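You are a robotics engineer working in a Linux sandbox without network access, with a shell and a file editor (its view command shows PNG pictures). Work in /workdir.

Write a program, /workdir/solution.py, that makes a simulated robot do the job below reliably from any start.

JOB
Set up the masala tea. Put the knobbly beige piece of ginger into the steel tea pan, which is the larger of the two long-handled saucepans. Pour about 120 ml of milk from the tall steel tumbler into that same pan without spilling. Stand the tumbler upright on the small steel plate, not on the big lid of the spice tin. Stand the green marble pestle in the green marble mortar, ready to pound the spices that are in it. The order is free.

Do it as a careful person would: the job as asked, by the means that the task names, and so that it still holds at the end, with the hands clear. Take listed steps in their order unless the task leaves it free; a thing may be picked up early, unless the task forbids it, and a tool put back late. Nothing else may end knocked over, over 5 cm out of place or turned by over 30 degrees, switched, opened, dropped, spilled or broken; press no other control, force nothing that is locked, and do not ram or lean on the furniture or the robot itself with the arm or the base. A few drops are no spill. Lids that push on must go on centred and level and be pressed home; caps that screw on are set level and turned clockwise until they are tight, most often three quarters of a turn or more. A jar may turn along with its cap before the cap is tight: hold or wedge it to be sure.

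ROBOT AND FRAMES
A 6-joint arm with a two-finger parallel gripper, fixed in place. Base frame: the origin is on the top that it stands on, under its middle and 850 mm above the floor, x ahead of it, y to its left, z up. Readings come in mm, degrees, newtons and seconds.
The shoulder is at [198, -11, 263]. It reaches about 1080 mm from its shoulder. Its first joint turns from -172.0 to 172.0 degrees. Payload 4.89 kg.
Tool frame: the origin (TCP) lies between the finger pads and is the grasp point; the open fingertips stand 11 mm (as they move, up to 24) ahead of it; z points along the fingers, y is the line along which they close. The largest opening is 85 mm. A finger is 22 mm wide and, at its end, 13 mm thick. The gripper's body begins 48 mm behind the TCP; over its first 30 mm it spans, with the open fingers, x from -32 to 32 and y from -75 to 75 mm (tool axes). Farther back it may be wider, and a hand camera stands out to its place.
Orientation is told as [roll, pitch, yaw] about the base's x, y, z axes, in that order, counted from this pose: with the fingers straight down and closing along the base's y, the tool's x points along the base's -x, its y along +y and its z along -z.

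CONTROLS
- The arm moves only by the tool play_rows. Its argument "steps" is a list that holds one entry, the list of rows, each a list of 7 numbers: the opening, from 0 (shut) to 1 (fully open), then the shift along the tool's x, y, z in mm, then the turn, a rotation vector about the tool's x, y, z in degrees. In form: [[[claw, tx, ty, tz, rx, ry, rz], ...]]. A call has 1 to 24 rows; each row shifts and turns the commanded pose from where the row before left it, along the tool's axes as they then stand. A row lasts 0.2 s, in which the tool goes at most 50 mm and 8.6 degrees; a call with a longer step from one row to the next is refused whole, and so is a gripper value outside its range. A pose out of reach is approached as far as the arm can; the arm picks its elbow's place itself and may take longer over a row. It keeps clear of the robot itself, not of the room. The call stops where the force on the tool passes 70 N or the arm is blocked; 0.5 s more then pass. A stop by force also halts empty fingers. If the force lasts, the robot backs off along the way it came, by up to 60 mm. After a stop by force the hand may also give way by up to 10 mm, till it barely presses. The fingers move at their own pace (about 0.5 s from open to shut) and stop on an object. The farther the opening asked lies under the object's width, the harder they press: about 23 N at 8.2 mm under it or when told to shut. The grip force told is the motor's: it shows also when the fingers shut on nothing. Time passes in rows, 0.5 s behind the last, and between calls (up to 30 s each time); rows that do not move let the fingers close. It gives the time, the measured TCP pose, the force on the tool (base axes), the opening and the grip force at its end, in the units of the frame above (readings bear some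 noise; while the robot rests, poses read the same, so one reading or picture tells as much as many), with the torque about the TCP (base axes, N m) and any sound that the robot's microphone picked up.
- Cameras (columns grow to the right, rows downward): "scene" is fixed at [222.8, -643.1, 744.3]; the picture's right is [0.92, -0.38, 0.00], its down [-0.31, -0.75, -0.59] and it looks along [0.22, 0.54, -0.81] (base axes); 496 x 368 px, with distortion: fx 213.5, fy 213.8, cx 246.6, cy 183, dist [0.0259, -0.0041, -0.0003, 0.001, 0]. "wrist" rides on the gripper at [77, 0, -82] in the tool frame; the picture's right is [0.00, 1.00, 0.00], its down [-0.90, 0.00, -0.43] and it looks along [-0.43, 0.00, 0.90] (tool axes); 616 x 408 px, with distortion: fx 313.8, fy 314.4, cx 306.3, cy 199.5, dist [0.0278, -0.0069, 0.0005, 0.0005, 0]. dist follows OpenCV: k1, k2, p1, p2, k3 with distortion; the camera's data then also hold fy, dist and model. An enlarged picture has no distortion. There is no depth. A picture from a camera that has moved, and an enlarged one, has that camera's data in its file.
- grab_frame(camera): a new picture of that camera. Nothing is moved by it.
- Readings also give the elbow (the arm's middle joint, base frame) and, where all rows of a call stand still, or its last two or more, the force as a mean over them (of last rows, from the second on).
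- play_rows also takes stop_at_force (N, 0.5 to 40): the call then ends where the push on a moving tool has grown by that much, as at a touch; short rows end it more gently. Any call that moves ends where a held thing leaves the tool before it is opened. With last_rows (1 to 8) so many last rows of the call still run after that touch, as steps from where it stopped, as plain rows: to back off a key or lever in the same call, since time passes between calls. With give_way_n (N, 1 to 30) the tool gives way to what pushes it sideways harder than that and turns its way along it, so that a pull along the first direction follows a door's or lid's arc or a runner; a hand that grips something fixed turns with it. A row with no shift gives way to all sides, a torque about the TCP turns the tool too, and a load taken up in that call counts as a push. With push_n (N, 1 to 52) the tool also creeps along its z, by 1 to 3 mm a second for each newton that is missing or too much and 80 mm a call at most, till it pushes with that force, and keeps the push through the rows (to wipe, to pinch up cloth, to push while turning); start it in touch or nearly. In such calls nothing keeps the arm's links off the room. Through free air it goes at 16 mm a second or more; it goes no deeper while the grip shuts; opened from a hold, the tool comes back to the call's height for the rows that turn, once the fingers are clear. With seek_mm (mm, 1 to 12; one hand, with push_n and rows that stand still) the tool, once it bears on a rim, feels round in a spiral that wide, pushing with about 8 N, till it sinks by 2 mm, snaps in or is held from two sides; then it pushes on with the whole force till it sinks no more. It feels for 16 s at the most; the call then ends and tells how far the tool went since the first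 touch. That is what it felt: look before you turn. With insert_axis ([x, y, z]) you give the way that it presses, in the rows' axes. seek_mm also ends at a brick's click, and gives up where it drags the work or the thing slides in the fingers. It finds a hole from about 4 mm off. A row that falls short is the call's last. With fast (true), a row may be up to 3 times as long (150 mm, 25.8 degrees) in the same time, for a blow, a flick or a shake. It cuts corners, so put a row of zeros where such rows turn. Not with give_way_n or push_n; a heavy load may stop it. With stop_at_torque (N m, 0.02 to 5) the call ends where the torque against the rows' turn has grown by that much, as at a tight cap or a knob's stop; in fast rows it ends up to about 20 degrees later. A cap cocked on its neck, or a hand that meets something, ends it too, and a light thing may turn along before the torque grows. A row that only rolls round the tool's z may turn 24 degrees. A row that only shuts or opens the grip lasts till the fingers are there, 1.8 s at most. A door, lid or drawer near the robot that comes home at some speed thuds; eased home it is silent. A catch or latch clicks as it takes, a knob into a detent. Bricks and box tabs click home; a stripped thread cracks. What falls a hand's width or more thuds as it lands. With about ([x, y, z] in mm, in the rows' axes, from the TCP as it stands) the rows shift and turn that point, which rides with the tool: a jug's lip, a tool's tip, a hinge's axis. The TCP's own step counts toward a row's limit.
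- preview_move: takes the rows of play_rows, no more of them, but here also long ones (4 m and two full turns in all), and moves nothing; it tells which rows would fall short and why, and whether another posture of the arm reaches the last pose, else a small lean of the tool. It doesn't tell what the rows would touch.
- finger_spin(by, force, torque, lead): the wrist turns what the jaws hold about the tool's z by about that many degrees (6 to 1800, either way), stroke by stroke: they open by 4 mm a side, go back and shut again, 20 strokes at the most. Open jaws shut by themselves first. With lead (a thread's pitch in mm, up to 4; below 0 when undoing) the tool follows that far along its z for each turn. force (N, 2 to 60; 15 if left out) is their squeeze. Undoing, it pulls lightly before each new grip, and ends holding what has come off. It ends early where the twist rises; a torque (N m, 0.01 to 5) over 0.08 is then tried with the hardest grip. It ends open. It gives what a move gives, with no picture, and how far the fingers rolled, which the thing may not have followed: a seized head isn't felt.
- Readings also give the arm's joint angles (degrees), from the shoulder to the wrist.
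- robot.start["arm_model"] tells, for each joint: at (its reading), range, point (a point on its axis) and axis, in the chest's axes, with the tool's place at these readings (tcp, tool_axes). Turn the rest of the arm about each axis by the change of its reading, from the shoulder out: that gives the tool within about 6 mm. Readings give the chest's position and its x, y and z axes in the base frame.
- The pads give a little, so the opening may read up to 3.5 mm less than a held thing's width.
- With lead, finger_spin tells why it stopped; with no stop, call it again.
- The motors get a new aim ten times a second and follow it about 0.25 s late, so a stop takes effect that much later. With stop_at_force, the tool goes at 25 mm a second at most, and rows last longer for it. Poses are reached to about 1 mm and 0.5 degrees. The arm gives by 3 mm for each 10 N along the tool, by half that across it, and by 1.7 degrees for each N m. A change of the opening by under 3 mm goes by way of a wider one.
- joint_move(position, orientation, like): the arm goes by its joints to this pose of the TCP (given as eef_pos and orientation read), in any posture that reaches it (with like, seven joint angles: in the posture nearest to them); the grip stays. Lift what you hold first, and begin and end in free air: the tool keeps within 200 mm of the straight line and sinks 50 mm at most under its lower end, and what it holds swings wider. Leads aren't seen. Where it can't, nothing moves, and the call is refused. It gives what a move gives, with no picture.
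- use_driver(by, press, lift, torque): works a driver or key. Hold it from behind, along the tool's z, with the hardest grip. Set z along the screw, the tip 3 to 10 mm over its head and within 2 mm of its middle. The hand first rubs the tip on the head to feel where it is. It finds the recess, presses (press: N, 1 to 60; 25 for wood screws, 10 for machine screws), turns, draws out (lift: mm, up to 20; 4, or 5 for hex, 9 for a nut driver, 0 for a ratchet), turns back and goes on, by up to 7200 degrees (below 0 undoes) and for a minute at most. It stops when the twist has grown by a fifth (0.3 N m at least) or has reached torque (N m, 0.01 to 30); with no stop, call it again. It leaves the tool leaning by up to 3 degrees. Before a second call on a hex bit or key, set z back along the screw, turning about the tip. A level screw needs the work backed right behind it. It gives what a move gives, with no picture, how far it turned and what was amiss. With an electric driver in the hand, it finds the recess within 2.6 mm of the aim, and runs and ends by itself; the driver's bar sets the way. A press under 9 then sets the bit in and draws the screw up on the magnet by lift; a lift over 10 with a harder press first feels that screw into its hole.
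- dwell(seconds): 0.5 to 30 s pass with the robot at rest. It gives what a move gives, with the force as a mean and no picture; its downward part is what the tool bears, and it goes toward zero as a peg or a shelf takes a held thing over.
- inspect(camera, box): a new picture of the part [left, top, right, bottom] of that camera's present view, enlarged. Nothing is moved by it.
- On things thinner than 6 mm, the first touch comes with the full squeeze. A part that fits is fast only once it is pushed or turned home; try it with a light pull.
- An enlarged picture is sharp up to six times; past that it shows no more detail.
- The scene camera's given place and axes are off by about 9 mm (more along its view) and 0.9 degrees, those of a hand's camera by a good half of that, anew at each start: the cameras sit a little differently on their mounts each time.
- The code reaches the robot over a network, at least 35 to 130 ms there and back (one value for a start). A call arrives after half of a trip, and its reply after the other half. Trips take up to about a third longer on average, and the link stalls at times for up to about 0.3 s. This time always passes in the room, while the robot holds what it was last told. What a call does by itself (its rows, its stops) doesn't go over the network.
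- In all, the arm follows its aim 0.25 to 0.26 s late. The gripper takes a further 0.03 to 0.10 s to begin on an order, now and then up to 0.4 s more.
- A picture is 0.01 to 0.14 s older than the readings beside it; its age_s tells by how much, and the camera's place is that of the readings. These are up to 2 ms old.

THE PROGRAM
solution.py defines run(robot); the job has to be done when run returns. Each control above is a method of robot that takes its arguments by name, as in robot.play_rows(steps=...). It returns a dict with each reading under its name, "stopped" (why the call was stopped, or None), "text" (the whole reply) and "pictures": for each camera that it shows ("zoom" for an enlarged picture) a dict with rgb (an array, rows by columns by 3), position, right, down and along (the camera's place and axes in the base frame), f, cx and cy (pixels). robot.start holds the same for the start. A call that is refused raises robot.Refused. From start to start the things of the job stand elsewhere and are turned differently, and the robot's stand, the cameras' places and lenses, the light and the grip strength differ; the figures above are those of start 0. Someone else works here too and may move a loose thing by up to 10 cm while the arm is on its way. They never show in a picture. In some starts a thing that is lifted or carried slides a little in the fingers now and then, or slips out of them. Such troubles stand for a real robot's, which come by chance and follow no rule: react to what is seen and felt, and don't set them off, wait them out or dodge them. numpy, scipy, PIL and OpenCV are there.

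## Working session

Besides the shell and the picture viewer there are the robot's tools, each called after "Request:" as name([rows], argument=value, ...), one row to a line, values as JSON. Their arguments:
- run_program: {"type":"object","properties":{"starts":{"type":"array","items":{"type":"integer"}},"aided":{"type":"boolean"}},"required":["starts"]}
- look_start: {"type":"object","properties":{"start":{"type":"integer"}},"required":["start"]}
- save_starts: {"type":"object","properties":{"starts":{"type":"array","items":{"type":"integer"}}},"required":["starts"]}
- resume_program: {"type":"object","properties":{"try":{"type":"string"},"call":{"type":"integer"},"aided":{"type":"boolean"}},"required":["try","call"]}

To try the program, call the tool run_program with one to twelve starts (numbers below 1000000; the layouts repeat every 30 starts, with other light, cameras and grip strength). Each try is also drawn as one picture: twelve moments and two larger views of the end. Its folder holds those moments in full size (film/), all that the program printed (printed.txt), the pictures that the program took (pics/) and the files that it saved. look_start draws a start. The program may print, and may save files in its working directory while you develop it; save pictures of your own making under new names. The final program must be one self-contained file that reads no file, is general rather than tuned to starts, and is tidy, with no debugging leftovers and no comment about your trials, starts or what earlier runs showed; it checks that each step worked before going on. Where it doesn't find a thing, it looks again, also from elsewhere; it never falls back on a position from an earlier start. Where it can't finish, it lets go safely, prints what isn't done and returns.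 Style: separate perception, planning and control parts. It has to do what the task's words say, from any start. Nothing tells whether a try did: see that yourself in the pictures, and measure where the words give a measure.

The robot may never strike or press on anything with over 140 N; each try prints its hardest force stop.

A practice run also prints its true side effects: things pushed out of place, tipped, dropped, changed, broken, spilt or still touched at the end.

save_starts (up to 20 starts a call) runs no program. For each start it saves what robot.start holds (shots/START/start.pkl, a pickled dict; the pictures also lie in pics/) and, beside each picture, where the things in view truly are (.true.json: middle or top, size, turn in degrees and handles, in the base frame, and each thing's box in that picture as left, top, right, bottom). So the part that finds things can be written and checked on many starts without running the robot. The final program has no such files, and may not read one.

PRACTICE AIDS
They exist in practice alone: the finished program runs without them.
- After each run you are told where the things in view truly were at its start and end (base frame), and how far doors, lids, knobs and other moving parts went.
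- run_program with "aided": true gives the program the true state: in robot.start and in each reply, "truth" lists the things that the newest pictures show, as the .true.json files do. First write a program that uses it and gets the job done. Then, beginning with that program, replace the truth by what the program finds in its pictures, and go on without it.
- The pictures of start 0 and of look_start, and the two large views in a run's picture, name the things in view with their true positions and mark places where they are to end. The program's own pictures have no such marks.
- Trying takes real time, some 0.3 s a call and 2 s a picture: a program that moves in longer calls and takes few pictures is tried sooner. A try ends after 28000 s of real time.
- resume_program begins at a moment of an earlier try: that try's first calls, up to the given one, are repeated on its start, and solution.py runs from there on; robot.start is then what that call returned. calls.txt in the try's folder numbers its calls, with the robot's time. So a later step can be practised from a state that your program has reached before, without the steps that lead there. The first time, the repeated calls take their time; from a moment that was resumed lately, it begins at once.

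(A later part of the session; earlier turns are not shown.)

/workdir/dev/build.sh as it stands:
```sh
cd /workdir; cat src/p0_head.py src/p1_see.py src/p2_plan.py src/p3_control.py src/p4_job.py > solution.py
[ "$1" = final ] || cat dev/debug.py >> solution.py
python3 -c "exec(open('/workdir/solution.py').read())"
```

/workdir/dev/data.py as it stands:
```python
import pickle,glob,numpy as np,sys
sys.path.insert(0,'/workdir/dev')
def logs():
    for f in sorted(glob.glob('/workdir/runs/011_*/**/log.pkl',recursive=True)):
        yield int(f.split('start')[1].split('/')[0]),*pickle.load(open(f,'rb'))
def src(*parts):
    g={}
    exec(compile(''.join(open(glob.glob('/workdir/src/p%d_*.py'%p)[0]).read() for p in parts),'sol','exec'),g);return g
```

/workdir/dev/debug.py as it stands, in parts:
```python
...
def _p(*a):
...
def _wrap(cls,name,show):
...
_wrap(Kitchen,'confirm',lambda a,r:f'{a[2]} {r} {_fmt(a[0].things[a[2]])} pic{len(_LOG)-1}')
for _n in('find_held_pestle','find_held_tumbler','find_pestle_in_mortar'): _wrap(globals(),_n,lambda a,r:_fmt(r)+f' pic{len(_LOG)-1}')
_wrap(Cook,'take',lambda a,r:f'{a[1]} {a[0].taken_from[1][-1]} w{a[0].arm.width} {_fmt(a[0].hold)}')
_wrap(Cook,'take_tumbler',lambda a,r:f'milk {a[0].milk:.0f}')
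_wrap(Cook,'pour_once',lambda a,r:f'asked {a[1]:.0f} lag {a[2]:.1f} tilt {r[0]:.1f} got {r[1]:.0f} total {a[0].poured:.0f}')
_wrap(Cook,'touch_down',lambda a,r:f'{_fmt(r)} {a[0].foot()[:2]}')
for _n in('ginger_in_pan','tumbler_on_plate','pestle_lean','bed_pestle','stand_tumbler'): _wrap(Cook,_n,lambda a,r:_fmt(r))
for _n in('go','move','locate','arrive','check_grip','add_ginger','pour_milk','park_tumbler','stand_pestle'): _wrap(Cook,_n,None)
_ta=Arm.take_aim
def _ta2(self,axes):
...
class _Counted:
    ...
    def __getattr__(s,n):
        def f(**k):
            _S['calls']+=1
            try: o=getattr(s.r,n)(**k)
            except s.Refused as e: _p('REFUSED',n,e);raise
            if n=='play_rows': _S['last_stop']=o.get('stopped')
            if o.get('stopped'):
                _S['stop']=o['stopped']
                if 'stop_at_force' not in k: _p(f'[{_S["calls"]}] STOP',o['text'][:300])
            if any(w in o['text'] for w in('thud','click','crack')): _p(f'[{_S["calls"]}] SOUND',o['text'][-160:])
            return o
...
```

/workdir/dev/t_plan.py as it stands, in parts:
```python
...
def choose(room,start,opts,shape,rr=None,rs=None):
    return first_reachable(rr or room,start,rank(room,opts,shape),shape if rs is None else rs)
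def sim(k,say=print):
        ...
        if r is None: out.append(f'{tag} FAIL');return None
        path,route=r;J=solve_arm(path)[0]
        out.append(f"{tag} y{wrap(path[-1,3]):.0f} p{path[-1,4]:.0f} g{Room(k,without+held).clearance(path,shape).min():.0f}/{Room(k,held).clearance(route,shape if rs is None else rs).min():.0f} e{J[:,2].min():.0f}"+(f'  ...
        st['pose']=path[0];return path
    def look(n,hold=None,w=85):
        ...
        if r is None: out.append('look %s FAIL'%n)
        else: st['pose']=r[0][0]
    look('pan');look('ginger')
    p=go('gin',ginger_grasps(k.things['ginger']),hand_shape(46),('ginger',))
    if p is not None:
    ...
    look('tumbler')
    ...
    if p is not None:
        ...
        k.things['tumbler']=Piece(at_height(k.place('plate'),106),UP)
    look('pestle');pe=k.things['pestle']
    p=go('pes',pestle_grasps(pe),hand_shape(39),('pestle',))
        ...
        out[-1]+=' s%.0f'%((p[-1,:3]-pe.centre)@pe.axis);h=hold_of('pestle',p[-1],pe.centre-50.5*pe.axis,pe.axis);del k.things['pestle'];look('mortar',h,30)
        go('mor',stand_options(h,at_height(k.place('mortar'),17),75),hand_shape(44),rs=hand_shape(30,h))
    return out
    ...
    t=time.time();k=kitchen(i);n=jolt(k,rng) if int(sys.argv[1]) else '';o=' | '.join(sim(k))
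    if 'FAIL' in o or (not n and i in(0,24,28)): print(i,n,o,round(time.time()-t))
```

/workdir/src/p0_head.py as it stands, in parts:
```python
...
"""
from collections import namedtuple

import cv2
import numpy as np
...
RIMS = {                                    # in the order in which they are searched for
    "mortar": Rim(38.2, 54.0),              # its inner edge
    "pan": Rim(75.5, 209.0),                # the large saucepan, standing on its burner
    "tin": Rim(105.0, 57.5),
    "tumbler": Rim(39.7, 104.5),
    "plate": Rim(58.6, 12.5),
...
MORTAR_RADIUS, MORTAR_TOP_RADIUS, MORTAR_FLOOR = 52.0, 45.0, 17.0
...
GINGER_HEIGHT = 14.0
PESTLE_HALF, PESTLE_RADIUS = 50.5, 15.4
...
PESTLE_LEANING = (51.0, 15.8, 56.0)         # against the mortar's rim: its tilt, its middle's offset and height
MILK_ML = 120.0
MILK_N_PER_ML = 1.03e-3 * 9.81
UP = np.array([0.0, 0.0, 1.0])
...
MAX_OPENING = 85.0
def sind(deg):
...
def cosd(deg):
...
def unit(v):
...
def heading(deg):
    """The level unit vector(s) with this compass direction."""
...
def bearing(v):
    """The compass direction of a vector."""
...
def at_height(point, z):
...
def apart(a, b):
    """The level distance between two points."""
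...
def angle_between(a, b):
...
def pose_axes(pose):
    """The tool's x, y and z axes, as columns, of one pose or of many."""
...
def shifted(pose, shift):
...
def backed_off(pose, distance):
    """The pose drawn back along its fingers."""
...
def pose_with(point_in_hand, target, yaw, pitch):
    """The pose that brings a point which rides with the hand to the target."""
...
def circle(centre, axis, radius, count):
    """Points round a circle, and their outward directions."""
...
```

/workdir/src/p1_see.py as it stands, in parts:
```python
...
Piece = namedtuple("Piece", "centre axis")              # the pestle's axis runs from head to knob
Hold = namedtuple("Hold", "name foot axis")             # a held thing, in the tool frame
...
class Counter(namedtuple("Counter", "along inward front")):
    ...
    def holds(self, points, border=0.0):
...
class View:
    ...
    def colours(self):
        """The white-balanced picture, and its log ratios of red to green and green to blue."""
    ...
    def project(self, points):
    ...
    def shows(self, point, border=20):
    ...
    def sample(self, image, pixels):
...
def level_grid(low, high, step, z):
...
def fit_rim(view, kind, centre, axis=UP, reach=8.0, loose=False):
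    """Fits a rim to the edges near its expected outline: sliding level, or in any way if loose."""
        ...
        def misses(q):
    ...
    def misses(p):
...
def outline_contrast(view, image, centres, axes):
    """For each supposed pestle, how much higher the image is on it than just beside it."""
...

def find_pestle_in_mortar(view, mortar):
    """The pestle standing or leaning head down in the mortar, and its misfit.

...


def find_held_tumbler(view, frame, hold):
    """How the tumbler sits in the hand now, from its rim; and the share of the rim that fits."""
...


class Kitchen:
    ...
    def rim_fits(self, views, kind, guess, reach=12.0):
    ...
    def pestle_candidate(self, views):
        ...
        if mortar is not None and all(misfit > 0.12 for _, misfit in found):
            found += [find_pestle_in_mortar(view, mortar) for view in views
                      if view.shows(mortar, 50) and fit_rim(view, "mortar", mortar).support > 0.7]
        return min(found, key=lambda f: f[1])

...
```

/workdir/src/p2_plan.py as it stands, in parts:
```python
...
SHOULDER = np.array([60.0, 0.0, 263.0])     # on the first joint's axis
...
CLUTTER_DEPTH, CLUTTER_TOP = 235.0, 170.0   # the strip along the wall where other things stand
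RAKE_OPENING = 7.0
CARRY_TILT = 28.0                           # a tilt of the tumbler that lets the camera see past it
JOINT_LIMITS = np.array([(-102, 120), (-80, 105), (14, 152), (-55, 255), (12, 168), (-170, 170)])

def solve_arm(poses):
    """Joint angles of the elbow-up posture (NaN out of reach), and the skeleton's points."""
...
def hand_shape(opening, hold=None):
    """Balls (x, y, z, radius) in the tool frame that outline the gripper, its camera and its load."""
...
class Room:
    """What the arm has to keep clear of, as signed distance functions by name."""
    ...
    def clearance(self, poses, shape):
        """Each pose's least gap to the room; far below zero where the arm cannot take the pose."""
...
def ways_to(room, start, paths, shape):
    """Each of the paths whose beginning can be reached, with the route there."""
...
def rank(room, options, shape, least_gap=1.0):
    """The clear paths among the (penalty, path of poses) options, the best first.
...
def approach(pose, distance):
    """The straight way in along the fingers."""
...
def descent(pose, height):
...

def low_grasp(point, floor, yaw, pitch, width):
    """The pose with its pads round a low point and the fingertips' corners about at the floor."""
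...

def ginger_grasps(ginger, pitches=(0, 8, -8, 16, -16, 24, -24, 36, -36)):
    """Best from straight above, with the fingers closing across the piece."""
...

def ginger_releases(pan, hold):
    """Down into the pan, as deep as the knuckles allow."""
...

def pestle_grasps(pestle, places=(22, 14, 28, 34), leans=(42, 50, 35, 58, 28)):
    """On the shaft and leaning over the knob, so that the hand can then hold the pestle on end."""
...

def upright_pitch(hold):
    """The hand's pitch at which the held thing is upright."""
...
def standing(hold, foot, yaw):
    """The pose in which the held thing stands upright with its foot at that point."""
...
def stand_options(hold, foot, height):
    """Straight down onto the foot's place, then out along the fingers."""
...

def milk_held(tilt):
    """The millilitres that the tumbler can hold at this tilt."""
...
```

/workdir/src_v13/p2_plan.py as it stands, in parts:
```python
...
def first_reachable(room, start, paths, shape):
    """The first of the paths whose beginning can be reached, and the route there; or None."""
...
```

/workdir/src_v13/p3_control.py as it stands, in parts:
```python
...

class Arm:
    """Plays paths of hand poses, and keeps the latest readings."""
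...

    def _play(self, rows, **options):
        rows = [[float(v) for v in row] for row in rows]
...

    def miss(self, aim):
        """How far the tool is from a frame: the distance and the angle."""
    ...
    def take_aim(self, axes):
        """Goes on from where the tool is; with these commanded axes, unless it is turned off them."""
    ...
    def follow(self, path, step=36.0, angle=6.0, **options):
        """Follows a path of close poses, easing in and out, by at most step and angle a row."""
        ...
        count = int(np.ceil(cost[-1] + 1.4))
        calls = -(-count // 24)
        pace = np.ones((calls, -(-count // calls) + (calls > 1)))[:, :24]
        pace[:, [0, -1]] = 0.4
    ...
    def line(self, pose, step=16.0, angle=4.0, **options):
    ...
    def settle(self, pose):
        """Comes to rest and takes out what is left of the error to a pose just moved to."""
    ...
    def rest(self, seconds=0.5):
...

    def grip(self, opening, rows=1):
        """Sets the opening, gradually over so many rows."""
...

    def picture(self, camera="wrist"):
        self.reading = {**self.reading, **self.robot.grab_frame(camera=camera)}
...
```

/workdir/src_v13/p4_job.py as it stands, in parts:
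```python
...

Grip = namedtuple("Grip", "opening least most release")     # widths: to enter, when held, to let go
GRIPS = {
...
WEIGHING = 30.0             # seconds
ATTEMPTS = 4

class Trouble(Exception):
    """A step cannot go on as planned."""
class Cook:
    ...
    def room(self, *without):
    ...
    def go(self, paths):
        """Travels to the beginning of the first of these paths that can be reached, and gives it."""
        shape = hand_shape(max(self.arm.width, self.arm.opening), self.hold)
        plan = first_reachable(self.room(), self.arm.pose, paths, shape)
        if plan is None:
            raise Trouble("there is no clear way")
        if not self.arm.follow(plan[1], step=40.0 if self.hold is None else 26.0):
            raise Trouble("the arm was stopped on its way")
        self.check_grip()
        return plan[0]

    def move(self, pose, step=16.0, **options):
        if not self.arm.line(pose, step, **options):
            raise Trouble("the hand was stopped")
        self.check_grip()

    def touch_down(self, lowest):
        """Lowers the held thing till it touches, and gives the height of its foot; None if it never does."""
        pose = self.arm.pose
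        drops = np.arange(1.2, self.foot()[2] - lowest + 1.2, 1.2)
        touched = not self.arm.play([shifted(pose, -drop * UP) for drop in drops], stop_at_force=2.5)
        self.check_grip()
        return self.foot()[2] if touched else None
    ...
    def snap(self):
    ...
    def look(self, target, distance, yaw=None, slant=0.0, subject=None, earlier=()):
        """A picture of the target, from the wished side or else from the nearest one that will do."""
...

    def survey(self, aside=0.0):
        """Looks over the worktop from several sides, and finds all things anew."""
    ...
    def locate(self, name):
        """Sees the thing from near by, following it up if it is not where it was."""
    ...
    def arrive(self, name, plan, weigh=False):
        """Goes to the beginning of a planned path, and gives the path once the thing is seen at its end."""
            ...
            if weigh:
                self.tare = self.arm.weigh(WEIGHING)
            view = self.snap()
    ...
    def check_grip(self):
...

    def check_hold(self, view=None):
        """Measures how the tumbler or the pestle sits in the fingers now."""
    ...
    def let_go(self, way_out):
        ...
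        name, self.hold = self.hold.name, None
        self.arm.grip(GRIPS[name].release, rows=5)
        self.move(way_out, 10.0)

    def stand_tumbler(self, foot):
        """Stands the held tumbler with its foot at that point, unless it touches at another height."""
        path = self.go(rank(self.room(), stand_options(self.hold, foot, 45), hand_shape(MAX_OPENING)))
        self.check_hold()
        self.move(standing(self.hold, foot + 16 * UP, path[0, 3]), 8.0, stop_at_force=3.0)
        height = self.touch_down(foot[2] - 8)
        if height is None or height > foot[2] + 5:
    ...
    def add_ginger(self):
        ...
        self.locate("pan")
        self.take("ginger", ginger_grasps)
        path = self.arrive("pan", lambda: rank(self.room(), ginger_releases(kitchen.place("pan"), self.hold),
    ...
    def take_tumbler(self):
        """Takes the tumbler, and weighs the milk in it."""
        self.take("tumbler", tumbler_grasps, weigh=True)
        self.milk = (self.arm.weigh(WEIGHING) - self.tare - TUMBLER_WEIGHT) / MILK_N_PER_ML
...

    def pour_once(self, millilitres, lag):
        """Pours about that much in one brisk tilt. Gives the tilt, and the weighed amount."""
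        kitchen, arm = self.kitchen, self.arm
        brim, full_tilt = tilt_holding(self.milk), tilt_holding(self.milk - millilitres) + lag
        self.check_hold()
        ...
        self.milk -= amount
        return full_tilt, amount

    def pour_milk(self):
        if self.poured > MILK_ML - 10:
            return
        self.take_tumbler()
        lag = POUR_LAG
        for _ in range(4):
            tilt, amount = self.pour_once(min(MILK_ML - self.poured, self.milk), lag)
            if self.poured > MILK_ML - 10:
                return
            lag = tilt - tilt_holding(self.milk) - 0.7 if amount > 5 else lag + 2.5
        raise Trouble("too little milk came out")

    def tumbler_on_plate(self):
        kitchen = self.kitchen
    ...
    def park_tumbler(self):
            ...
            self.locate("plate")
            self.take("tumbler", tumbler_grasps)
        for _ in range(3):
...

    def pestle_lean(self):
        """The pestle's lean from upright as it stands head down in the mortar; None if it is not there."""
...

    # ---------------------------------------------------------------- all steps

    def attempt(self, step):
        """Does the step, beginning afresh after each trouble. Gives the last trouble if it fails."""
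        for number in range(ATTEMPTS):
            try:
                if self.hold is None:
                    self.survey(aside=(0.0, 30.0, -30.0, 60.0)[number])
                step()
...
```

```bash
cd /workdir && python3 - <<'E'
p='src/p1_see.py';s=open(p).read()
a=s.index('def find_pestle_in_mortar');b=s.index('def find_held_tumbler')
s=s[:a]+'''def green_as_mortar(view, mortar):
    """How nearly each pixel is as green as the mortar's top; its inside is duller."""
    rgb = view.colours()[0]
    green = rgb[..., 1] - rgb[..., 0]
    top = np.median(view.sample(green, view.project(circle(mortar, UP, MORTAR_TOP_RADIUS, 24)[0][None])))
    return np.clip(1.2 * green / max(top, 3.0), 0, 1)


def find_pestle_in_mortar(views, mortar):
    """The pestle standing or leaning head down in the mortar, and its misfit."""
    tilt, offset, height = PESTLE_LEANING
    upright = level_grid(mortar[:2] - 15, mortar[:2] + 16, 1.5, MORTAR_FLOOR + PESTLE_HALF + 1).reshape(-1, 3)
    way, ahead, aside = np.reshape(np.meshgrid(np.arange(0, 360, 2), [-3, 0, 3], np.linspace(-3, 3, 5)), (3, -1, 1))
    toward = heading(way.ravel())
    leaning = at_height(mortar, height) + (offset + ahead) * toward + aside * np.cross(UP, toward)
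    centres = np.vstack([upright, leaning])
    axes = np.vstack([np.tile(UP, (len(upright), 1)), UP * cosd(tilt) + toward * sind(tilt)])
    contrast = np.mean([outline_contrast(view, green_as_mortar(view, mortar), centres, axes) for view in views], 0)
    best = np.argmax(contrast)
    return Piece(centres[best], axes[best]), 0.024 / max(contrast[best], 0.024)


'''+s[b:]
s=s.replace('''            found += [find_pestle_in_mortar(view, mortar) for view in views
                      if view.shows(mortar, 50) and fit_rim(view, "mortar", mortar).support > 0.7]
''','''            free = [view for view, fit in self.rim_fits(views, "mortar", mortar) if fit.support > 0.65]
            found += [find_pestle_in_mortar(free, mortar)] if free else []
''')
open(p,'w').write(s)

p='src/p2_plan.py';s=open(p).read()
s=s.replace("(-80, 105), (14, 152),","(-80, 105), (20, 152),")
a=s.index("def ginger_grasps");b=s.index("def ginger_releases")
s=s[:a]+'''def ginger_grasps(ginger, firm=False):
    """Best from straight above and across the piece; a leaning hand only gets it with the pads' corners."""
    floor = ginger.centre[2] - GINGER_HEIGHT / 2
    return [(1.2 * abs(pitch) + 12 * abs(sind(2 * swing)) + 20 * abs(sind(swing)),
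             approach(low_grasp(ginger.centre, floor + 0.3, bearing(ginger.axis) + swing, pitch, 20), 70))
            for swing in np.arange(0.0, 360.0, 15.0)
            for pitch in ((0, 8, -8) if firm else (0, 8, -8, 16, -16, 24, -24, 36, -36))]


def ginger_rakes(ginger, way):
    """Down beyond the piece, along the worktop so as to push it by way, and up again."""
    floor = ginger.centre[2] - GINGER_HEIGHT / 2
    options = []
    for flip, pitch in ((180, 22), (180, 30), (180, 38), (0, -22), (0, -30), (0, -38)):
        behind = low_grasp(ginger.centre - 36 * unit(way), floor + 2.0, bearing(way) + flip, pitch, RAKE_OPENING)
        options.append((0.3 * abs(pitch), along_worktop(descent(behind, 70), way + 16 * unit(way))))
    return options


'''+s[b:]
s=s.replace('''def low_grasp(''','''def along_worktop(way_in, way):
    """The way in, a level stretch by way, and the same way out."""
    return [*way_in, *(shifted(way_in[-1], share * way) for share in np.linspace(0.2, 1, 5)), shifted(way_in[0], way)]


def low_grasp(''')
a=s.index("def pestle_grasps");b=s.index("def upright_pitch")
s=s[:a]+'''def pestle_grasps(pestle, firm=True):
    """On the shaft and leaning over the knob, so that the hand can then hold the pestle on end.

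    Unless firm, also steeper and by the knob alone, about which it would swing if lifted.
    """
    rise = np.degrees(np.arcsin(np.clip(pestle.axis[2], -1, 1)))
    places, leans = (14, 22, 28, 34), (28, 35, 42, 50, 58)
    if not firm:
        places, leans = (*places, 38, 42), (*leans, 21, 14, 7, 0)
    options = []
    for yaw in np.arange(0.0, 360.0, 15.0) if rise > 80 else [bearing(-pestle.axis)]:
        for along, lean in product(places, leans):
            point = pestle.centre + along * pestle.axis
            pose = (low_grasp(point, 2.0, yaw, lean - rise, 30) if point[2] < 20
                    else pose_with(np.array([0, 0, 12.0]), point, yaw, lean - rise))
            penalty = (1.2 * abs(along - 22) + 0.7 * abs(lean - 42)) * (1.0 if firm else 0.2)
            options += [(penalty, approach(pose, 75)), (penalty + 3, descent(pose, 75))]
    return options


def pestle_drags(pestle, way):
    return [(penalty, along_worktop(path, way)) for penalty, path in pestle_grasps(pestle, firm=False)]


def plan_shove(room, counter, name, thing, shape):
    """Clear paths that rake the ginger or drag the pestle to where a firm grasp has room."""
    if name == "ginger":
        grasps, shoves, direction, half = ginger_grasps, ginger_rakes, bearing(SHOULDER - thing.centre), 14.0
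    else:
        grasps, shoves, direction, half = pestle_grasps, pestle_drags, bearing(thing.axis), PESTLE_HALF
    for distance, swing in product((100, 70, 140, 45, 180), (0, 15, -15, 30, -30)):
        way = distance * heading(direction + swing)
        ends = thing.centre + way + np.outer([-half, half], thing.axis)
        track = np.linspace(thing.centre + 0.4 * way, thing.centre + way, 8)
        if (counter.holds(ends, 20).all() and room.distance(track).min() > 18
                and rank(room, grasps(Piece(thing.centre + 0.85 * way, thing.axis), True), shape, 2 * ROOM_TO_GRASP)):
            paths = rank(room, shoves(thing, way), shape)
            if paths:
                return paths
    return []


'''+s[b:]
s=s.replace('''RAKE_OPENING = 7.0
''','''ROOM_TO_GRASP = 3.5                         # with a smaller gap, a thing is shoved into the open first
RAKE_OPENING = 7.0
''')
s=s.replace('''def milk_held(''','''def bed_options(hold, mortar):
    """As onto the mortar's floor, but beginning above the far side of its top."""
    return [(penalty, [standing(hold, mortar - MORTAR_TOP_RADIUS * heading(path[0][3]) + 20 * UP, path[0][3]), *path])
            for penalty, path in stand_options(hold, at_height(mortar, MORTAR_FLOOR), 55)]


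def milk_held(''')
open(p,'w').write(s)
p='src/p0_head.py';s=open(p).read()
s=s.replace("from collections import namedtuple\n","from collections import namedtuple\nfrom itertools import product\n")
open(p,'w').write(s)

p='src/p3_control.py';s=open(p).read()
a=s.index("    def _play(");b=s.index("    def miss(")
s=s[:a]+'''    def rows(self, poses):
        """The commanded frames from the present one through these poses, and the rows between them."""
        aims = [self.aim] + [(pose[:3], pose_axes(pose)) for pose in poses]
        rows = [[self.opening / MAX_OPENING, *axes.T @ (new_place - place),
                 *Rotation.from_matrix(axes.T @ new_axes).as_rotvec(degrees=True)]
                for (place, axes), (new_place, new_axes) in zip(aims, aims[1:])]
        return aims, np.array(rows).tolist()

    def reaches(self, path):
        """Whether the robot's own preview finds nothing in the way of this path."""
        poses = path[np.linspace(0, len(path) - 1, min(len(path), MOST_ROWS)).round().astype(int)]
        return "would fall short" not in self.robot.preview_move(steps=[self.rows(poses)[1]])

    def play(self, poses, **options):
        """Plays one row for each pose; False if the arm stopped short of the last."""
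        for first in range(0, len(poses), MOST_ROWS):
            aims, rows = self.rows(poses[first:first + MOST_ROWS])
            self.reading = self.robot.play_rows(steps=[rows], **options)
            self.aim, stopped = aims[-1], self.reading["stopped"]
            if stopped or self.miss(self.aim).max() > 2:
                self.rest()
                distance, angle = self.miss(self.aim)
                self.take_aim(min(aims, key=lambda aim: self.miss(aim) @ [1, 3])[1])
                if stopped or distance > 20 or angle > 5:
                    return False
        return True

'''+s[b:]
s=s.replace("calls = -(-count // 24)","calls = -(-count // MOST_ROWS)").replace("[:, :24]","[:, :MOST_ROWS]")
s=s.replace('''class Arm:''','''MOST_ROWS = 24


class Arm:''')
a=s.index("    def grip(");b=s.index("    def picture(")
s=s[:a]+'''    def grip(self, opening, gently=False):
        """Sets the opening, at once or in small steps."""
        count = max(int(abs(opening - self.width) / 3.3), 1) if gently else 1
        steps = np.clip(np.linspace(self.width, opening, count + 1)[1:] / MAX_OPENING, 0, 1)
        self.opening = opening
        self.reading = self.robot.play_rows(steps=[[[step] + [0.0] * 6 for step in steps.tolist()]])

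    def weigh(self):
        """The downward load on the tool, as a mean over a minute."""
        loads = []
        for _ in range(2):
            self.rest(30.0)
            loads.append(-self.reading["mean force"][2])
        return np.mean(loads)

'''+s[b:]
open(p,'w').write(s)

p='src/p4_job.py';s=open(p).read()
a=s.index("Grip = namedtuple");b=s.index("class Trouble")
s=s[:a]+'''Grip = namedtuple("Grip", "grasps opening least most release")  # widths: to enter, when held, to let go
GRIPS = {
    "ginger": Grip(ginger_grasps, 46.0, 10.0, 31.0, 36.0),
    "tumbler": Grip(tumbler_grasps, MAX_OPENING, 60.0, 80.0, MAX_OPENING),
    "pestle": Grip(pestle_grasps, 39.0, 22.0, 35.0, 44.0),
}
POUR_LAG = (0.8, 0.014)     # the tilt that a brisk pour needs beyond the brim-full one: degrees, and more for each ml
MILK_ENOUGH = MILK_ML - 7.0
SURVEY_SHIFTS = (0.0, 30.0, -30.0, 60.0, -15.0)     # one for each attempt at a step


'''+s[b:]
s=s.replace('''        plan = first_reachable(self.room(), self.arm.pose, paths, shape)
        if plan is None:
            raise Trouble("there is no clear way")
        if not self.arm.follow(plan[1], step=40.0 if self.hold is None else 26.0):
            raise Trouble("the arm was stopped on its way")
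        self.check_grip()
        return plan[0]
''','''        for path, route in ways_to(self.room(), self.arm.pose, paths, shape):
            if self.arm.reaches(np.vstack([route, path])):
                arrived = self.arm.follow(route, step=40.0 if self.hold is None else 26.0)
                self.check_grip()
                if not arrived:
                    raise Trouble("the arm was stopped on its way")
                return path
        raise Trouble("there is no clear way")
''')
s=s.replace('''        if not self.arm.line(pose, step, **options):
            raise Trouble("the hand was stopped")
        self.check_grip()
''','''        arrived = self.arm.line(pose, step, **options)
        self.check_grip()
        if not arrived:
            raise Trouble("the hand was stopped")
''')
s=s.replace('''        drops = np.arange(1.2, self.foot()[2] - lowest + 1.2, 1.2)
        touched = not self.arm.play([shifted(pose, -drop * UP) for drop in drops], stop_at_force=2.5)
''','''        drops = np.arange(0.0, self.foot()[2] - lowest, step) + step
        touched = not self.arm.play([shifted(pose, -drop * UP) for drop in drops], stop_at_force=2.0)
''').replace("def touch_down(self, lowest):","def touch_down(self, lowest, step=0.7):")
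s=s.replace("self.tare = self.arm.weigh(WEIGHING)","self.tare = self.arm.weigh()").replace("weigh(WEIGHING)","weigh()")
a=s.index("    def check_hold(");b=s.index("    def stand_tumbler(")
s=s[:a]+'''    def see_tumbler_in_hand(self):
        """Measures how the tumbler sits in the fingers now; False if the picture does not show it."""
        view = self.snap()
        self.check_grip()
        hold, support = find_held_tumbler(view, self.arm.frame, self.hold)
        if support > 0.5:
            self.hold = hold
        return support > 0.5

    def open_hand(self, opening=MAX_OPENING):
        if abs(self.arm.opening - opening) > 0.5:
            self.arm.grip(opening)

    def reach_in(self, first, last):
        """Goes the last stretch toward a thing, and back again if the hand touches anything."""
        self.move(first)
        if not self.arm.line(last, 5.0, stop_at_force=5.0):
            self.arm.line(first)
            raise Trouble("the hand touched something on its way in")
        self.arm.settle(last)

    def shove_free(self, name):
        """If no firm grasp has room, first brings the thing along the worktop to where one has."""
        kitchen, grip = self.kitchen, GRIPS[name]
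        shape = hand_shape(grip.opening)

        def plan():
            return plan_shove(self.room(name), kitchen.counter, name, kitchen.things[name], shape)

        if (kitchen.place(name)[2] > 20 or rank(self.room(name), grip.grasps(kitchen.things[name], True), shape,
                                                ROOM_TO_GRASP) or not plan()):
            return
        path = self.arrive(name, plan)
        first, down, end = path[[0, 4, -2]]
        if name == "ginger":
            self.open_hand(RAKE_OPENING)
        self.reach_in(first, down)
        if name == "pestle":
            self.arm.grip(grip.least, gently=True)
        self.arm.line(shifted(end, UP), 5.0, stop_at_force=12.0)
        if name == "pestle":
            self.arm.grip(grip.opening, gently=True)
        way = at_height(self.arm.pose - down, 0)
        self.move(shifted(first, way), 8.0)
        self.open_hand(grip.opening)
        centre, axis = kitchen.things[name]
        kitchen.things[name] = Piece(centre + way - (name == "ginger") * 16 * unit(way), axis)
        self.locate(name)

    def take(self, name, weigh=False):
        """Grasps the thing and lifts it clear."""
        kitchen, grip = self.kitchen, GRIPS[name]
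        self.locate(name)
        self.open_hand(grip.opening)
        if name != "tumbler":
            self.shove_free(name)
        shape = hand_shape(grip.opening)
        path = self.arrive(name, lambda: rank(self.room(name), grip.grasps(kitchen.things[name]), shape), weigh)
        self.reach_in(path[0], path[-1])
        centre, axis = kitchen.things.pop(name)
        place, axes = self.arm.frame
        foot = centre - {"tumbler": RIMS["tumbler"].height, "pestle": PESTLE_HALF, "ginger": 0.0}[name] * axis
        self.arm.grip(grip.least, gently=True)
        self.arm.grip(0.0)
        self.hold, self.taken_from = Hold(name, axes.T @ (foot - place), axes.T @ axis), (foot, path)
        self.check_grip()
        self.move(shifted(path[-1], 25 * UP) if name == "tumbler" else path[0], 8.0)

    def let_go(self, way_out):
        """Opens gradually and backs out."""
        name, self.hold = self.hold.name, None
        self.arm.grip(GRIPS[name].release, gently=True)
        self.move(way_out, 10.0)

'''+s[b:]
s=s.replace("self.check_hold()","self.see_tumbler_in_hand()")
s=s.replace("self.arm.grip(GRIPS[name].release, rows=5)","self.arm.grip(GRIPS[name].release, gently=True)")
s=s.replace('self.take("ginger", ginger_grasps)','self.take("ginger")').replace('self.take("tumbler", tumbler_grasps, weigh=True)','self.take("tumbler", weigh=True)').replace('self.take("tumbler", tumbler_grasps)','self.take("tumbler")')
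s=s.replace("height = self.touch_down(foot[2] - 8)","height = self.touch_down(foot[2] - 8, 1.1)")
s=s.replace('''    def pour_once(self, millilitres, lag):
        """Pours about that much in one brisk tilt. Gives the tilt, and the weighed amount."""
        kitchen, arm = self.kitchen, self.arm
''','''    def pour_once(self, millilitres, extra_tilt):
        """Pours about that much in one brisk tilt, and gives the weighed amount."""
        kitchen, arm = self.kitchen, self.arm
        lag = POUR_LAG[0] + POUR_LAG[1] * millilitres + extra_tilt
''').replace("        return full_tilt, amount\n","        return amount\n")
a=s.index("    def pour_milk(");b=s.index("    def tumbler_on_plate(")
s=s[:a]+'''    def pour_milk(self):
        if self.poured >= MILK_ENOUGH:
            return
        self.take_tumbler()
        extra_tilt = 0.0
        for _ in range(5):
            amount = self.pour_once(min(MILK_ML - self.poured, self.milk), extra_tilt)
            if self.poured >= MILK_ENOUGH:
                return
            extra_tilt += 1.2 * (amount < 4)
        raise Trouble("too little milk came out")

'''+s[b:]
a=s.index("    def pestle_lean(");b=s.index("    # ---------------------------------------------------------------- all steps")
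s=s[:a]+'''    def pestle_stands(self):
        """Whether the pestle is upright in the mortar, as seen from two sides."""
        kitchen = self.kitchen
        views = [self.locate("mortar")]
        views.append(self.look(kitchen.place("mortar"), 260, self.arm.pose[3] + 80, 30.0, "mortar", views))
        pestle, misfit = find_pestle_in_mortar(views, kitchen.place("mortar"))
        if misfit < 0.16:
            kitchen.things["pestle"] = pestle
        return misfit < 0.16 and angle_between(pestle.axis, UP) < 15

    def sweep_in(self, floor, yaw, side):
        """Sets the pestle down toward one side of the floor and works it to the middle; gives its height."""
        if not self.arm.line(standing(self.hold, floor + 13 * heading(yaw + side) + 11 * UP, yaw), 3.0,
                             stop_at_force=3.0):
            return None
        for offset in (13, 9, 5, 2, 0):
            beside = at_height(floor + offset * heading(yaw + side), self.foot()[2] + 0.8)
            self.arm.line(standing(self.hold, beside, yaw), 1.0, stop_at_force=4.0)
            height = self.touch_down(MORTAR_FLOOR - 5)
            if height is None:
                break
        return height

    def bed_pestle(self):
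        """Brings the held pestle down to the mortar's floor, edging the spices aside. False if it misses.

        A touch on the mortar's top first tells how far the pestle stands out of the hand.
        """
        mortar = self.kitchen.place("mortar")
        floor = at_height(mortar, MORTAR_FLOOR)
        path = self.go(rank(self.room(), bed_options(self.hold, mortar), hand_shape(GRIPS["pestle"].release)))
        yaw = path[0, 3]
        top = self.touch_down(mortar[2] - 18)
        if top is not None:
            self.hold = self.hold._replace(foot=self.hold.foot - (top - mortar[2]) * self.hold.axis)
            self.move(shifted(self.arm.pose, 12 * UP))
            self.move(standing(self.hold, mortar + 12 * UP, yaw))
            for side in (90, -90, 0, 180):
                height = self.sweep_in(floor, yaw, side)
                if height is None:
                    break
                if height < MORTAR_FLOOR + 1.8 or side == 180:
                    return True
                self.move(shifted(self.arm.pose, 8 * UP), 4.0)
        self.move(shifted(self.arm.pose, (mortar[2] + 30 - self.foot()[2]) * UP))
        return False

    def stand_pestle(self):
        kitchen = self.kitchen
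        if "mortar" not in kitchen.things:
            raise Trouble("the mortar is not seen")
        if "pestle" not in kitchen.things or apart(kitchen.place("pestle"), kitchen.place("mortar")) < MORTAR_RADIUS:
            if self.pestle_stands():
                return
        self.take("pestle")
        for _ in range(3):
            self.locate("mortar")
            if self.bed_pestle():
                break
        else:
            raise Trouble("the pestle does not come down in the mortar")
        self.let_go(backed_off(self.arm.pose, 100))
        kitchen.things["pestle"] = Piece(at_height(kitchen.place("mortar"), MORTAR_FLOOR + PESTLE_HALF), UP)
        self.open_hand()
        if not self.pestle_stands():
            raise Trouble("the pestle is not seen upright in the mortar")

'''+s[b:]
s=s.replace("for number in range(ATTEMPTS):","for aside in SURVEY_SHIFTS:").replace("self.survey(aside=(0.0, 30.0, -30.0, 60.0)[number])","self.survey(aside)").replace("def survey(self, aside=0.0):","def survey(self, aside):")
open(p,'w').write(s)

p='dev/debug.py';s=open(p).read()
s=s.replace("('find_held_pestle','find_held_tumbler','find_pestle_in_mortar')","('find_held_tumbler','find_pestle_in_mortar')")
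s=s.replace("f'asked {a[1]:.0f} lag {a[2]:.1f} tilt {r[0]:.1f} got {r[1]:.0f} total {a[0].poured:.0f}'","f'asked {a[1]:.0f} extra {a[2]:.1f} got {r:.0f} total {a[0].poured:.0f}'")
s=s.replace("'pestle_lean'","'pestle_stands'")
s=s.replace("'add_ginger',","'reach_in','shove_free','add_ginger',")
s=s.replace("_ta=Arm.take_aim","""_wrap(Arm,'reaches',lambda a,r:None if r else f'NO {a[1][-1]}')
_wrap(Arm,'weigh',lambda a,r:f'{r/MILK_N_PER_ML:.1f} {a[0].pose[3:]}')
_wrap(globals(),'plan_shove',lambda a,r:f'{a[2]} {len(r)} '+(f'{r[0][4]} {r[0][-2]}' if r else ''))
_ta=Arm.take_aim""")
s=s.replace("            if n=='play_rows'","            if n=='dwell' and k['seconds']>20: _p('   dwell',np.array(o['mean force'])/MILK_N_PER_ML)\n            if n=='play_rows'")
s=s.replace("if any(w in o['text'] for w in('thud','click','crack'))","if n!='preview_move' and any(w in o['text'] for w in('thud','click','crack'))")
open(p,'w').write(s)

p='dev/t_plan.py';s=open(p).read()
s=s.replace("return first_reachable(rr or room,start,rank(room,opts,shape),shape if rs is None else rs)","return next(ways_to(rr or room,start,rank(room,opts,shape),shape if rs is None else rs),None)")
s=s.replace("    look('pan');look('ginger')\n","""    def shove(n,gr,w):
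        R=Room(k,(n,));th=k.things[n]
        if rank(R,gr(th,True),hand_shape(w),ROOM_TO_GRASP): return
        P=plan_shove(R,k.counter,n,th,hand_shape(w));r=next(ways_to(Room(k),st['pose'],P,hand_shape(w)),None)
        if r is None: out.append(n+' noshove');return
        p=r[0];way=at_height(p[-2]-p[4],0);k.things[n]=Piece(th.centre+way-(n=='ginger')*16*unit(way),th.axis);st['pose']=p[-1]
        out.append(f"SHOVE {n} p{p[4,4]:.0f} d{np.linalg.norm(way):.0f} g{R.clearance(p,hand_shape(w)).min():.0f}")
    look('pan');look('ginger');shove('ginger',ginger_grasps,46)
""")
s=s.replace("look('pestle');pe=","look('pestle');shove('pestle',pestle_grasps,39);pe=")
s=s.replace("stand_options(h,at_height(k.place('mortar'),17),75)","bed_options(h,k.place('mortar'))")
s=s.replace("if 'FAIL' in o or (not n and i in(0,24,28))","if 'FAIL' in o or 'noshove' in o or (not n and ('SHOVE' in o or i in(0,28)))")
open(p,'w').write(s)
E
sh dev/build.sh; cd dev; export OMP_NUM_THREADS=1 OPENBLAS_NUM_THREADS=1; (python3 t_plan.py 1 > /tmp/tp1.txt &) ; time python3 t_plan.py 0; sleep 20; cat /tmp/tp1.txt
```

```text
0  gin y-157 p0 g66/59 e38 | rel y0 p25 g14/48 e37 z187 | tum y42 p80 g9/39 e96 | pour y-30 p6 g14/30 e29 a9 | plate y72 p80 g39/34 e110 | pes y156 p35 g59/49 e39 s25 | mor y144 p-55 g23/20 e129 3
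1  SHOVE ginger p-30 d116 g54 | gin y125 p0 g54/59 e48 | rel y0 p25 g14/48 e37 z187 | tum y42 p80 g35/41 e98 | pour y-30 p6 g14/30 e29 a9 | plate y60 p80 g38/34 e114 | pes y-17 p42 g72/39 e123 s25 | mor y78 p-48 g22/20 e116 4
3  gin y7 p8 g19/37 e38 | rel y-15 p25 g16/31 e41 z189 | tum y78 p80 g93/48 e88 | pour y-30 p6 g14/30 e29 a9 | plate y90 p80 g39/33 e112 | SHOVE pestle p21 d100 g3 | pes FAIL 3
5  SHOVE ginger p-38 d116 g4 | gin y-126 p0 g34/31 e34 | rel y0 p25 g14/45 e37 z187 | tum y114 p80 g65/41 e80 | pour y-30 p6 g14/26 e29 a9 | plate y72 p80 g35/34 e99 | pes y-26 p42 g47/39 e114 s25 | mor y84 p-48 g22/20 e110 3
7  gin y-100 p0 g71/59 e74 | rel y0 p25 g14/48 e37 z187 | tum y48 p80 g72/39 e92 | pour y-30 p6 g14/30 e29 a9 | plate y90 p80 g39/34 e107 | SHOVE pestle p21 d100 g3 | pes FAIL 3
8  gin y109 p0 g45/59 e71 | rel y0 p25 g14/31 e37 z187 | tum y42 p80 g79/41 e94 | pour y-30 p6 g14/30 e29 a9 | plate y72 p80 g39/34 e111 | SHOVE pestle p21 d100 g3 | pes FAIL 3
12  SHOVE ginger p-38 d116 g12 | gin y-60 p0 g41/39 e27 | rel y30 p25 g14/40 e45 z187 | tum y102 p80 g88/42 e116 | pour y18 p6 g13/39 e28 a18 | plate y120 p80 g39/34 e117 | pes y-158 p42 g46/49 e40 s25 | mor y144 p-48 g22/20 e118 4
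13  SHOVE ginger p-30 d116 g55 | gin y-144 p0 g84/59 e49 | rel y0 p25 g14/48 e37 z187 | tum y42 p80 g42/50 e99 | pour y-30 p6 g14/30 e29 a9 | plate y90 p80 g39/34 e123 | pes y28 p28 g12/34 e99 s25 | mor y90 p-62 g24/20 e120 4
16  gin y25 p0 g11/32 e114 | rel y0 p25 g14/34 e37 z187 | tum y114 p80 g70/41 e79 | pour y-30 p6 g14/30 e29 a9 | plate y66 p80 g39/34 e105 | SHOVE pestle p21 d100 g3 | pes FAIL 3
24  SHOVE ginger p-38 d116 g12 | gin y-158 p0 g40/39 e34 | rel y0 p25 g14/47 e37 z187 | tum y138 p80 g49/49 e82 | pour y-30 p6 g14/30 e29 a9 | plate y72 p80 g39/33 e110 | pes y135 p28 g75/49 e42 s25 | mor y-120 p-62 g24/20 e48 4
25  SHOVE ginger p-38 d116 g15 | gin y128 p0 g21/47 e38 | rel y0 p25 g14/46 e37 z187 | tum y102 p80 g67/43 e78 | pour y-30 p6 g14/30 e29 a9 | plate y66 p80 g33/33 e109 | pes y133 p42 g16/21 e46 s25 | mor y0 p-48 g22/20 e46 4
28  gin y112 p0 g35/59 e70 | rel y0 p25 g14/39 e37 z187 | tum y54 p80 g45/50 e79 | pour y-30 p6 g14/30 e29 a9 | plate y72 p80 g39/34 e106 | pes y-121 p42 g13/18 e94 s31 | mor y0 p-48 g28/20 e53 8
3 plate gin y7 p8 g19/37 e38 | rel y-15 p25 g16/31 e41 z189 | tum y78 p80 g93/48 e88 | pour y-30 p6 g14/30 e29 a9 | plate y120 p80 g39/33 e112 | SHOVE pestle p21 d100 g3 | pes FAIL 3
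8 plate gin y109 p0 g45/59 e71 | rel y0 p25 g14/31 e37 z187 | tum y42 p80 g79/41 e94 | pour y-30 p6 g14/30 e29 a9 | plate y72 p80 g39/34 e106 | SHOVE pestle p21 d100 g3 | pes FAIL 3
16 tumbler gin y25 p0 g11/32 e114 | rel y0 p25 g14/34 e37 z187 | tum y102 p80 g95/46 e72 | pour y-30 p6 g14/30 e29 a9 | plate y66 p80 g39/33 e105 | SHOVE pestle p21 d100 g3 | pes FAIL 3
real	1m56.480s
user	1m51.451s
sys	0m3.693s
```

```bash
cd /workdir && python3 - <<'E'
p='src/p2_plan.py';s=open(p).read()
a=s.index("    for distance, swing in product((100");b=s.index("def upright_pitch")
s=s[:a]+'''    for gap, distance, swing in product((6.0, 4.0, 1.0), (100, 70, 140, 45, 180), (0, 15, -15, 30, -30, 45, -45)):
        way = distance * heading(direction + swing)
        ends = thing.centre + way + np.outer([-half, half], thing.axis)
        track = np.linspace(thing.centre + 0.4 * way, thing.centre + way, 8)
        if counter.holds(ends, 20).all() and room.distance(track).min() > 18:
            paths = rank(room, shoves(thing, way), shape, gap)
            if paths and all(rank(room, grasps(Piece(thing.centre + share * way, thing.axis), True), shape, 6.0)
                             for share in (0.85, 1.15)):
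                return paths
    return []


'''+s[b:]
open(p,'w').write(s)
E
cd dev; export OMP_NUM_THREADS=1 OPENBLAS_NUM_THREADS=1; python3 - <<'E'
from t_plan import *
for i in (3,5,12): 
    t=time.time();print(i,' | '.join(sim(kitchen(i))),time.time()-t)
k=kitchen(3);R=Room(k,('pestle',));th=k.things['pestle'];S=hand_shape(39)
P=plan_shove(R,k.counter,'pestle',th,S);print(P[0],R.clearance(P[0],S),th)
for pen,p in pestle_grasps(th,False)[1::2]:
    p=np.array(p);g=R.clearance(p,S).min()
    if g>2.5: print('s%.0f p%.0f g%.1f e%.0f'%((p[-1,:3]+12*pose_axes(p[-1])[:,2]-th.centre)@th.axis+4,p[-1,4],g,solve_arm(p)[0][:,2].min()),end='; ')
E
```

```text
3 gin y7 p8 g19/37 e38 | rel y-15 p25 g16/31 e41 z189 | tum y78 p80 g93/48 e88 | pour y-30 p6 g14/30 e29 a9 | plate y90 p80 g39/33 e112 | SHOVE pestle p28 d45 g7 | pes y91 p28 g25/44 e32 s25 | mor y-114 p-62 g24/20 e36 8.775864124298096
5 SHOVE ginger p38 d116 g27 | gin y-126 p0 g57/55 e32 | rel y0 p25 g14/48 e37 z187 | tum y114 p80 g65/41 e80 | pour y-30 p6 g14/26 e29 a9 | plate y72 p80 g35/34 e99 | pes y-26 p42 g47/39 e114 s25 | mor y84 p-48 g22/20 e110 4.5301430225372314
12 SHOVE ginger p-38 d116 g12 | gin y-60 p0 g41/39 e27 | rel y30 p25 g14/40 e45 z187 | tum y102 p80 g88/42 e116 | pour y18 p6 g13/39 e28 a18 | plate y120 p80 g39/34 e117 | pes y-158 p42 g46/49 e40 s25 | mor y144 p-48 g22/20 e118 4.8548362255096436
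[[ 563. -593.   95.   91.   28.]
 [ 563. -584.   78.   91.   28.]
 [ 563. -575.   61.   91.   28.]
 [ 563. -566.   45.   91.   28.]
 [ 563. -558.   28.   91.   28.]
 [ 561. -566.   28.   91.   28.]
 [ 558. -575.   28.   91.   28.]
 [ 556. -584.   28.   91.   28.]
 [ 554. -593.   28.   91.   28.]
 [ 552. -601.   28.   91.   28.]
 [ 553. -636.   95.   91.   28.]] [36. 28. 19. 11.  7. 14. 21. 28. 36. 44. 72.] Piece(centre=array([ 562., -513.,   15.]), axis=array([ 0., -1.,  0.]))
s43 p28 g3.5 e49; s42 p35 g2.6 e39; s44 p21 g2.7 e57; 
```

```bash
cd /workdir && sh dev/build.sh
```

```text
(no output)
```

Request:
run_program(starts=[93,95,92,94])

```text
start 93: the program ran to its end; ended at 543 s after 174 calls; force stops 0; side effects: none; picture: runs/016_start93/film.png
truly, at the start (base frame, mm): ginger piece middle [637.0, -692.0, 7.0], turned 7.0 degrees; steel tea pan middle [772.0, -461.0, 176.0], turned 135.0 degrees; tall steel tumbler middle [322.0, -256.0, 53.0], turned 129.0 degrees; small steel plate middle [295.0, -90.0, 7.0], turned 60.0 degrees; marble pestle middle [562.0, -513.0, 15.0], turned -89.0 degrees; marble mortar middle [497.0, -493.0, 27.0], turned -45.0 degrees
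truly, at the end (base frame, mm): ginger piece middle [828.0, -541.0, 134.0], turned 110.0 degrees; steel tea pan middle [772.0, -461.0, 176.0], turned 135.0 degrees; tall steel tumbler middle [293.0, -93.0, 57.0], turned 158.0 degrees; small steel plate middle [295.0, -90.0, 7.0], turned 60.0 degrees; marble pestle middle [562.0, -513.0, 15.0], turned -89.0 degrees; marble mortar middle [497.0, -493.0, 27.0], turned -45.0 degrees; left pan support middle [830.0, -515.0, 103.0], turned -47.0 degrees; left burner knob middle [692.0, -628.0, 56.0], turned to 0.0 degrees (shut 0.0, open 165.0); clove middle [509.0, -499.0, 19.0], turned 129.0 degrees; cardamom pod middle [503.0, -485.0, 20.0], turned -95.0 degrees
truly, parts that move: left burner knob turns from 0 (shut) to 165 (open) degrees: 0 at the start, 0 to 0 on the way, 0 at the end; right burner knob turns from 0 (shut) to 165 (open) degrees: 0 at the start, 0 to 0 on the way, 0 at the end
Not done: standing the pestle in the mortar, as there is no clear way.
calls 174 pics 30 cpu 66 t 542.5

start 95: the program ran to its end; ended at 283 s after 112 calls; force stops 0; side effects: none; picture: runs/016_start95/film.png
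truly, at the start (base frame, mm): ginger piece middle [680.0, -769.0, 7.0], turned 54.0 degrees; steel tea pan middle [772.0, -461.0, 176.0], turned 135.0 degrees; tall steel tumbler middle [180.0, -290.0, 53.0], turned -136.0 degrees; small steel plate middle [409.0, -185.0, 7.0], turned 135.0 degrees; marble pestle middle [441.0, -576.0, 15.0], turned 154.0 degrees; marble mortar middle [516.0, -458.0, 27.0], turned 40.0 degrees
truly, at the end (base frame, mm): ginger piece middle [828.0, -540.0, 134.0], turned 119.0 degrees; steel tea pan middle [772.0, -461.0, 176.0], turned 135.0 degrees; tall steel tumbler middle [180.0, -290.0, 53.0], turned -136.0 degrees; small steel plate middle [409.0, -185.0, 7.0], turned 135.0 degrees; marble pestle middle [441.0, -576.0, 15.0], turned 154.0 degrees; marble mortar middle [516.0, -458.0, 27.0], turned 40.0 degrees; left pan support middle [830.0, -514.0, 103.0], turned -47.0 degrees; left burner knob middle [692.0, -628.0, 56.0], turned to 0.0 degrees (shut 0.0, open 165.0); clove middle [532.0, -472.0, 20.0], turned 114.0 degrees; clove middle [523.0, -447.0, 19.0], turned -146.0 degrees; clove middle [517.0, -471.0, 19.0], turned 172.0 degrees; clove middle [509.0, -467.0, 19.0], turned -163.0 degrees; cardamom pod middle [509.0, -451.0, 20.0], turned -11.0 degrees; cardamom pod middle [501.0, -464.0, 20.0], turned -118.0 degrees
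truly, parts that move: left burner knob turns from 0 (shut) to 165 (open) degrees: 0 at the start, 0 to 0 on the way, 0 at the end; right burner knob turns from 0 (shut) to 165 (open) degrees: 0 at the start, 0 to 0 on the way, 0 at the end; left pantry cupboard door turns from 0 (shut) to 108 (open) degrees: 0 at the start, 0 to 0 on the way, 0 at the end
Not done: pouring the milk, as there is no clear way.
Not done: standing the tumbler on the plate, as there is no clear way.
Not done: standing the pestle in the mortar, as there is no clear way.
calls 112 pics 17 cpu 131 t 282.8

start 92: the program ran to its end; ended at 1459 s after 496 calls; force stops 0; side effects: none; picture: runs/016_start92/film.png
truly, at the start (base frame, mm): ginger piece middle [492.0, -609.0, 7.0], turned -59.0 degrees; steel tea pan middle [772.0, -461.0, 176.0], turned 135.0 degrees; tall steel tumbler middle [207.0, -289.0, 53.0], turned -143.0 degrees; small steel plate middle [443.0, -141.0, 7.0], turned -139.0 degrees; marble pestle middle [513.0, -455.0, 15.0], turned -125.0 degrees; marble mortar middle [439.0, -382.0, 27.0], turned 141.0 degrees; cardamom cup middle [540.0, -68.0, 23.0], turned -45.0 degrees; cloves cup middle [604.0, -85.0, 23.0], turned -45.0 degrees; cardamom pod middle [537.0, -72.0, 11.0], turned 130.0 degrees; cardamom pod middle [529.0, -78.0, 11.0], turned -44.0 degrees; black pepper cup middle [587.0, -21.0, 23.0], turned -45.0 degrees; cardamom pod middle [542.0, -65.0, 11.0], turned -41.0 degrees; cardamom pod middle [551.0, -58.0, 11.0], turned 133.0 degrees; clove middle [606.0, -81.0, 10.0], turned -48.0 degrees; round spice tin middle [587.0, -21.0, 29.0], turned -45.0 degrees; cumin cup middle [523.0, -4.0, 23.0], turned -45.0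 degrees
truly, at the end (base frame, mm): steel tea pan middle [772.0, -461.0, 176.0], turned 135.0 degrees; tall steel tumbler middle [441.0, -144.0, 57.0], turned 180.0 degrees; small steel plate middle [443.0, -141.0, 7.0], turned -139.0 degrees; marble pestle middle [437.0, -378.0, 68.0], turned 44.0 degrees; marble mortar middle [439.0, -382.0, 27.0], turned 141.0 degrees; clove middle [463.0, -385.0, 22.0], turned -121.0 degrees; clove middle [464.0, -370.0, 24.0], turned -73.0 degrees; cardamom pod middle [455.0, -395.0, 22.0], turned 5.0 degrees; rice grain middle [548.0, -393.0, 1.0], turned 171.0 degrees; cardamom pod middle [460.0, -374.0, 22.0], turned 98.0 degrees; clove middle [460.0, -362.0, 26.0], turned -147.0 degrees; clove middle [446.0, -360.0, 21.0], turned -50.0 degrees; peppercorn middle [485.0, -290.0, 6.0], turned -143.0 degrees; peppercorn middle [490.0, -279.0, 6.0], turned -143.0 degrees; small steel cup middle [481.0, -276.0, 15.0], turned -45.0 degrees; peppercorn middle [483.0, -279.0, 6.0], turned -45.0 degrees
truly, parts that move: left burner knob turns from 0 (shut) to 165 (open) degrees: 0 at the start, 0 to 0 on the way, 0 at the end; right burner knob turns from 0 (shut) to 165 (open) degrees: 0 at the start, 0 to 0 on the way, 0 at the end; left pantry cupboard door turns from 0 (shut) to 108 (open) degrees: 0 at the start, 0 to 0 on the way, 0 at the end
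calls 496 pics 68 cpu 56 t 1458.7

start 94: the program ran to its end; ended at 1095 s after 559 calls; force stops 0; side effects: none; picture: runs/016_start94/film.png
truly, at the start (base frame, mm): ginger piece middle [598.0, -48.0, 7.0], turned 108.0 degrees; steel tea pan middle [872.0, 220.0, 176.0], turned 180.0 degrees; tall steel tumbler middle [366.0, 12.0, 53.0], turned -38.0 degrees; small steel plate middle [260.0, 202.0, 7.0], turned 100.0 degrees; marble pestle middle [760.0, 35.0, 15.0], turned -44.0 degrees; marble mortar middle [725.0, -111.0, 27.0], turned -83.0 degrees; small steel cup middle [535.0, 145.0, 15.0], turned 0.0 degrees
truly, at the end (base frame, mm): steel tea pan middle [872.0, 220.0, 176.0], turned -180.0 degrees; tall steel tumbler middle [261.0, 196.0, 57.0], turned -24.0 degrees; small steel plate middle [260.0, 202.0, 7.0], turned 100.0 degrees; marble pestle middle [722.0, -107.0, 68.0], turned 35.0 degrees; marble mortar middle [725.0, -111.0, 27.0], turned -83.0 degrees; clove middle [731.0, -131.0, 20.0], turned 92.0 degrees; clove middle [706.0, -98.0, 21.0], turned 44.0 degrees; clove middle [710.0, -89.0, 22.0], turned 18.0 degrees; left burner knob middle [933.0, 45.0, 56.0], turned to 0.0 degrees (shut 0.0, open 165.0); small steel cup middle [535.0, 145.0, 15.0], turned 0.0 degrees
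truly, parts that move: left burner knob turns from 0 (shut) to 165 (open) degrees: 0 at the start, 0 to 0 on the way, 0 at the end; right burner knob turns from 0 (shut) to 165 (open) degrees: 0 at the start, 0 to 0 on the way, 0 at the end; right crockery cupboard door turns from 0 (shut) to 108 (open) degrees: 0 at the start, 0 to 0 on the way, 0 at the end
calls 559 pics 70 cpu 68 t 1094.6
```

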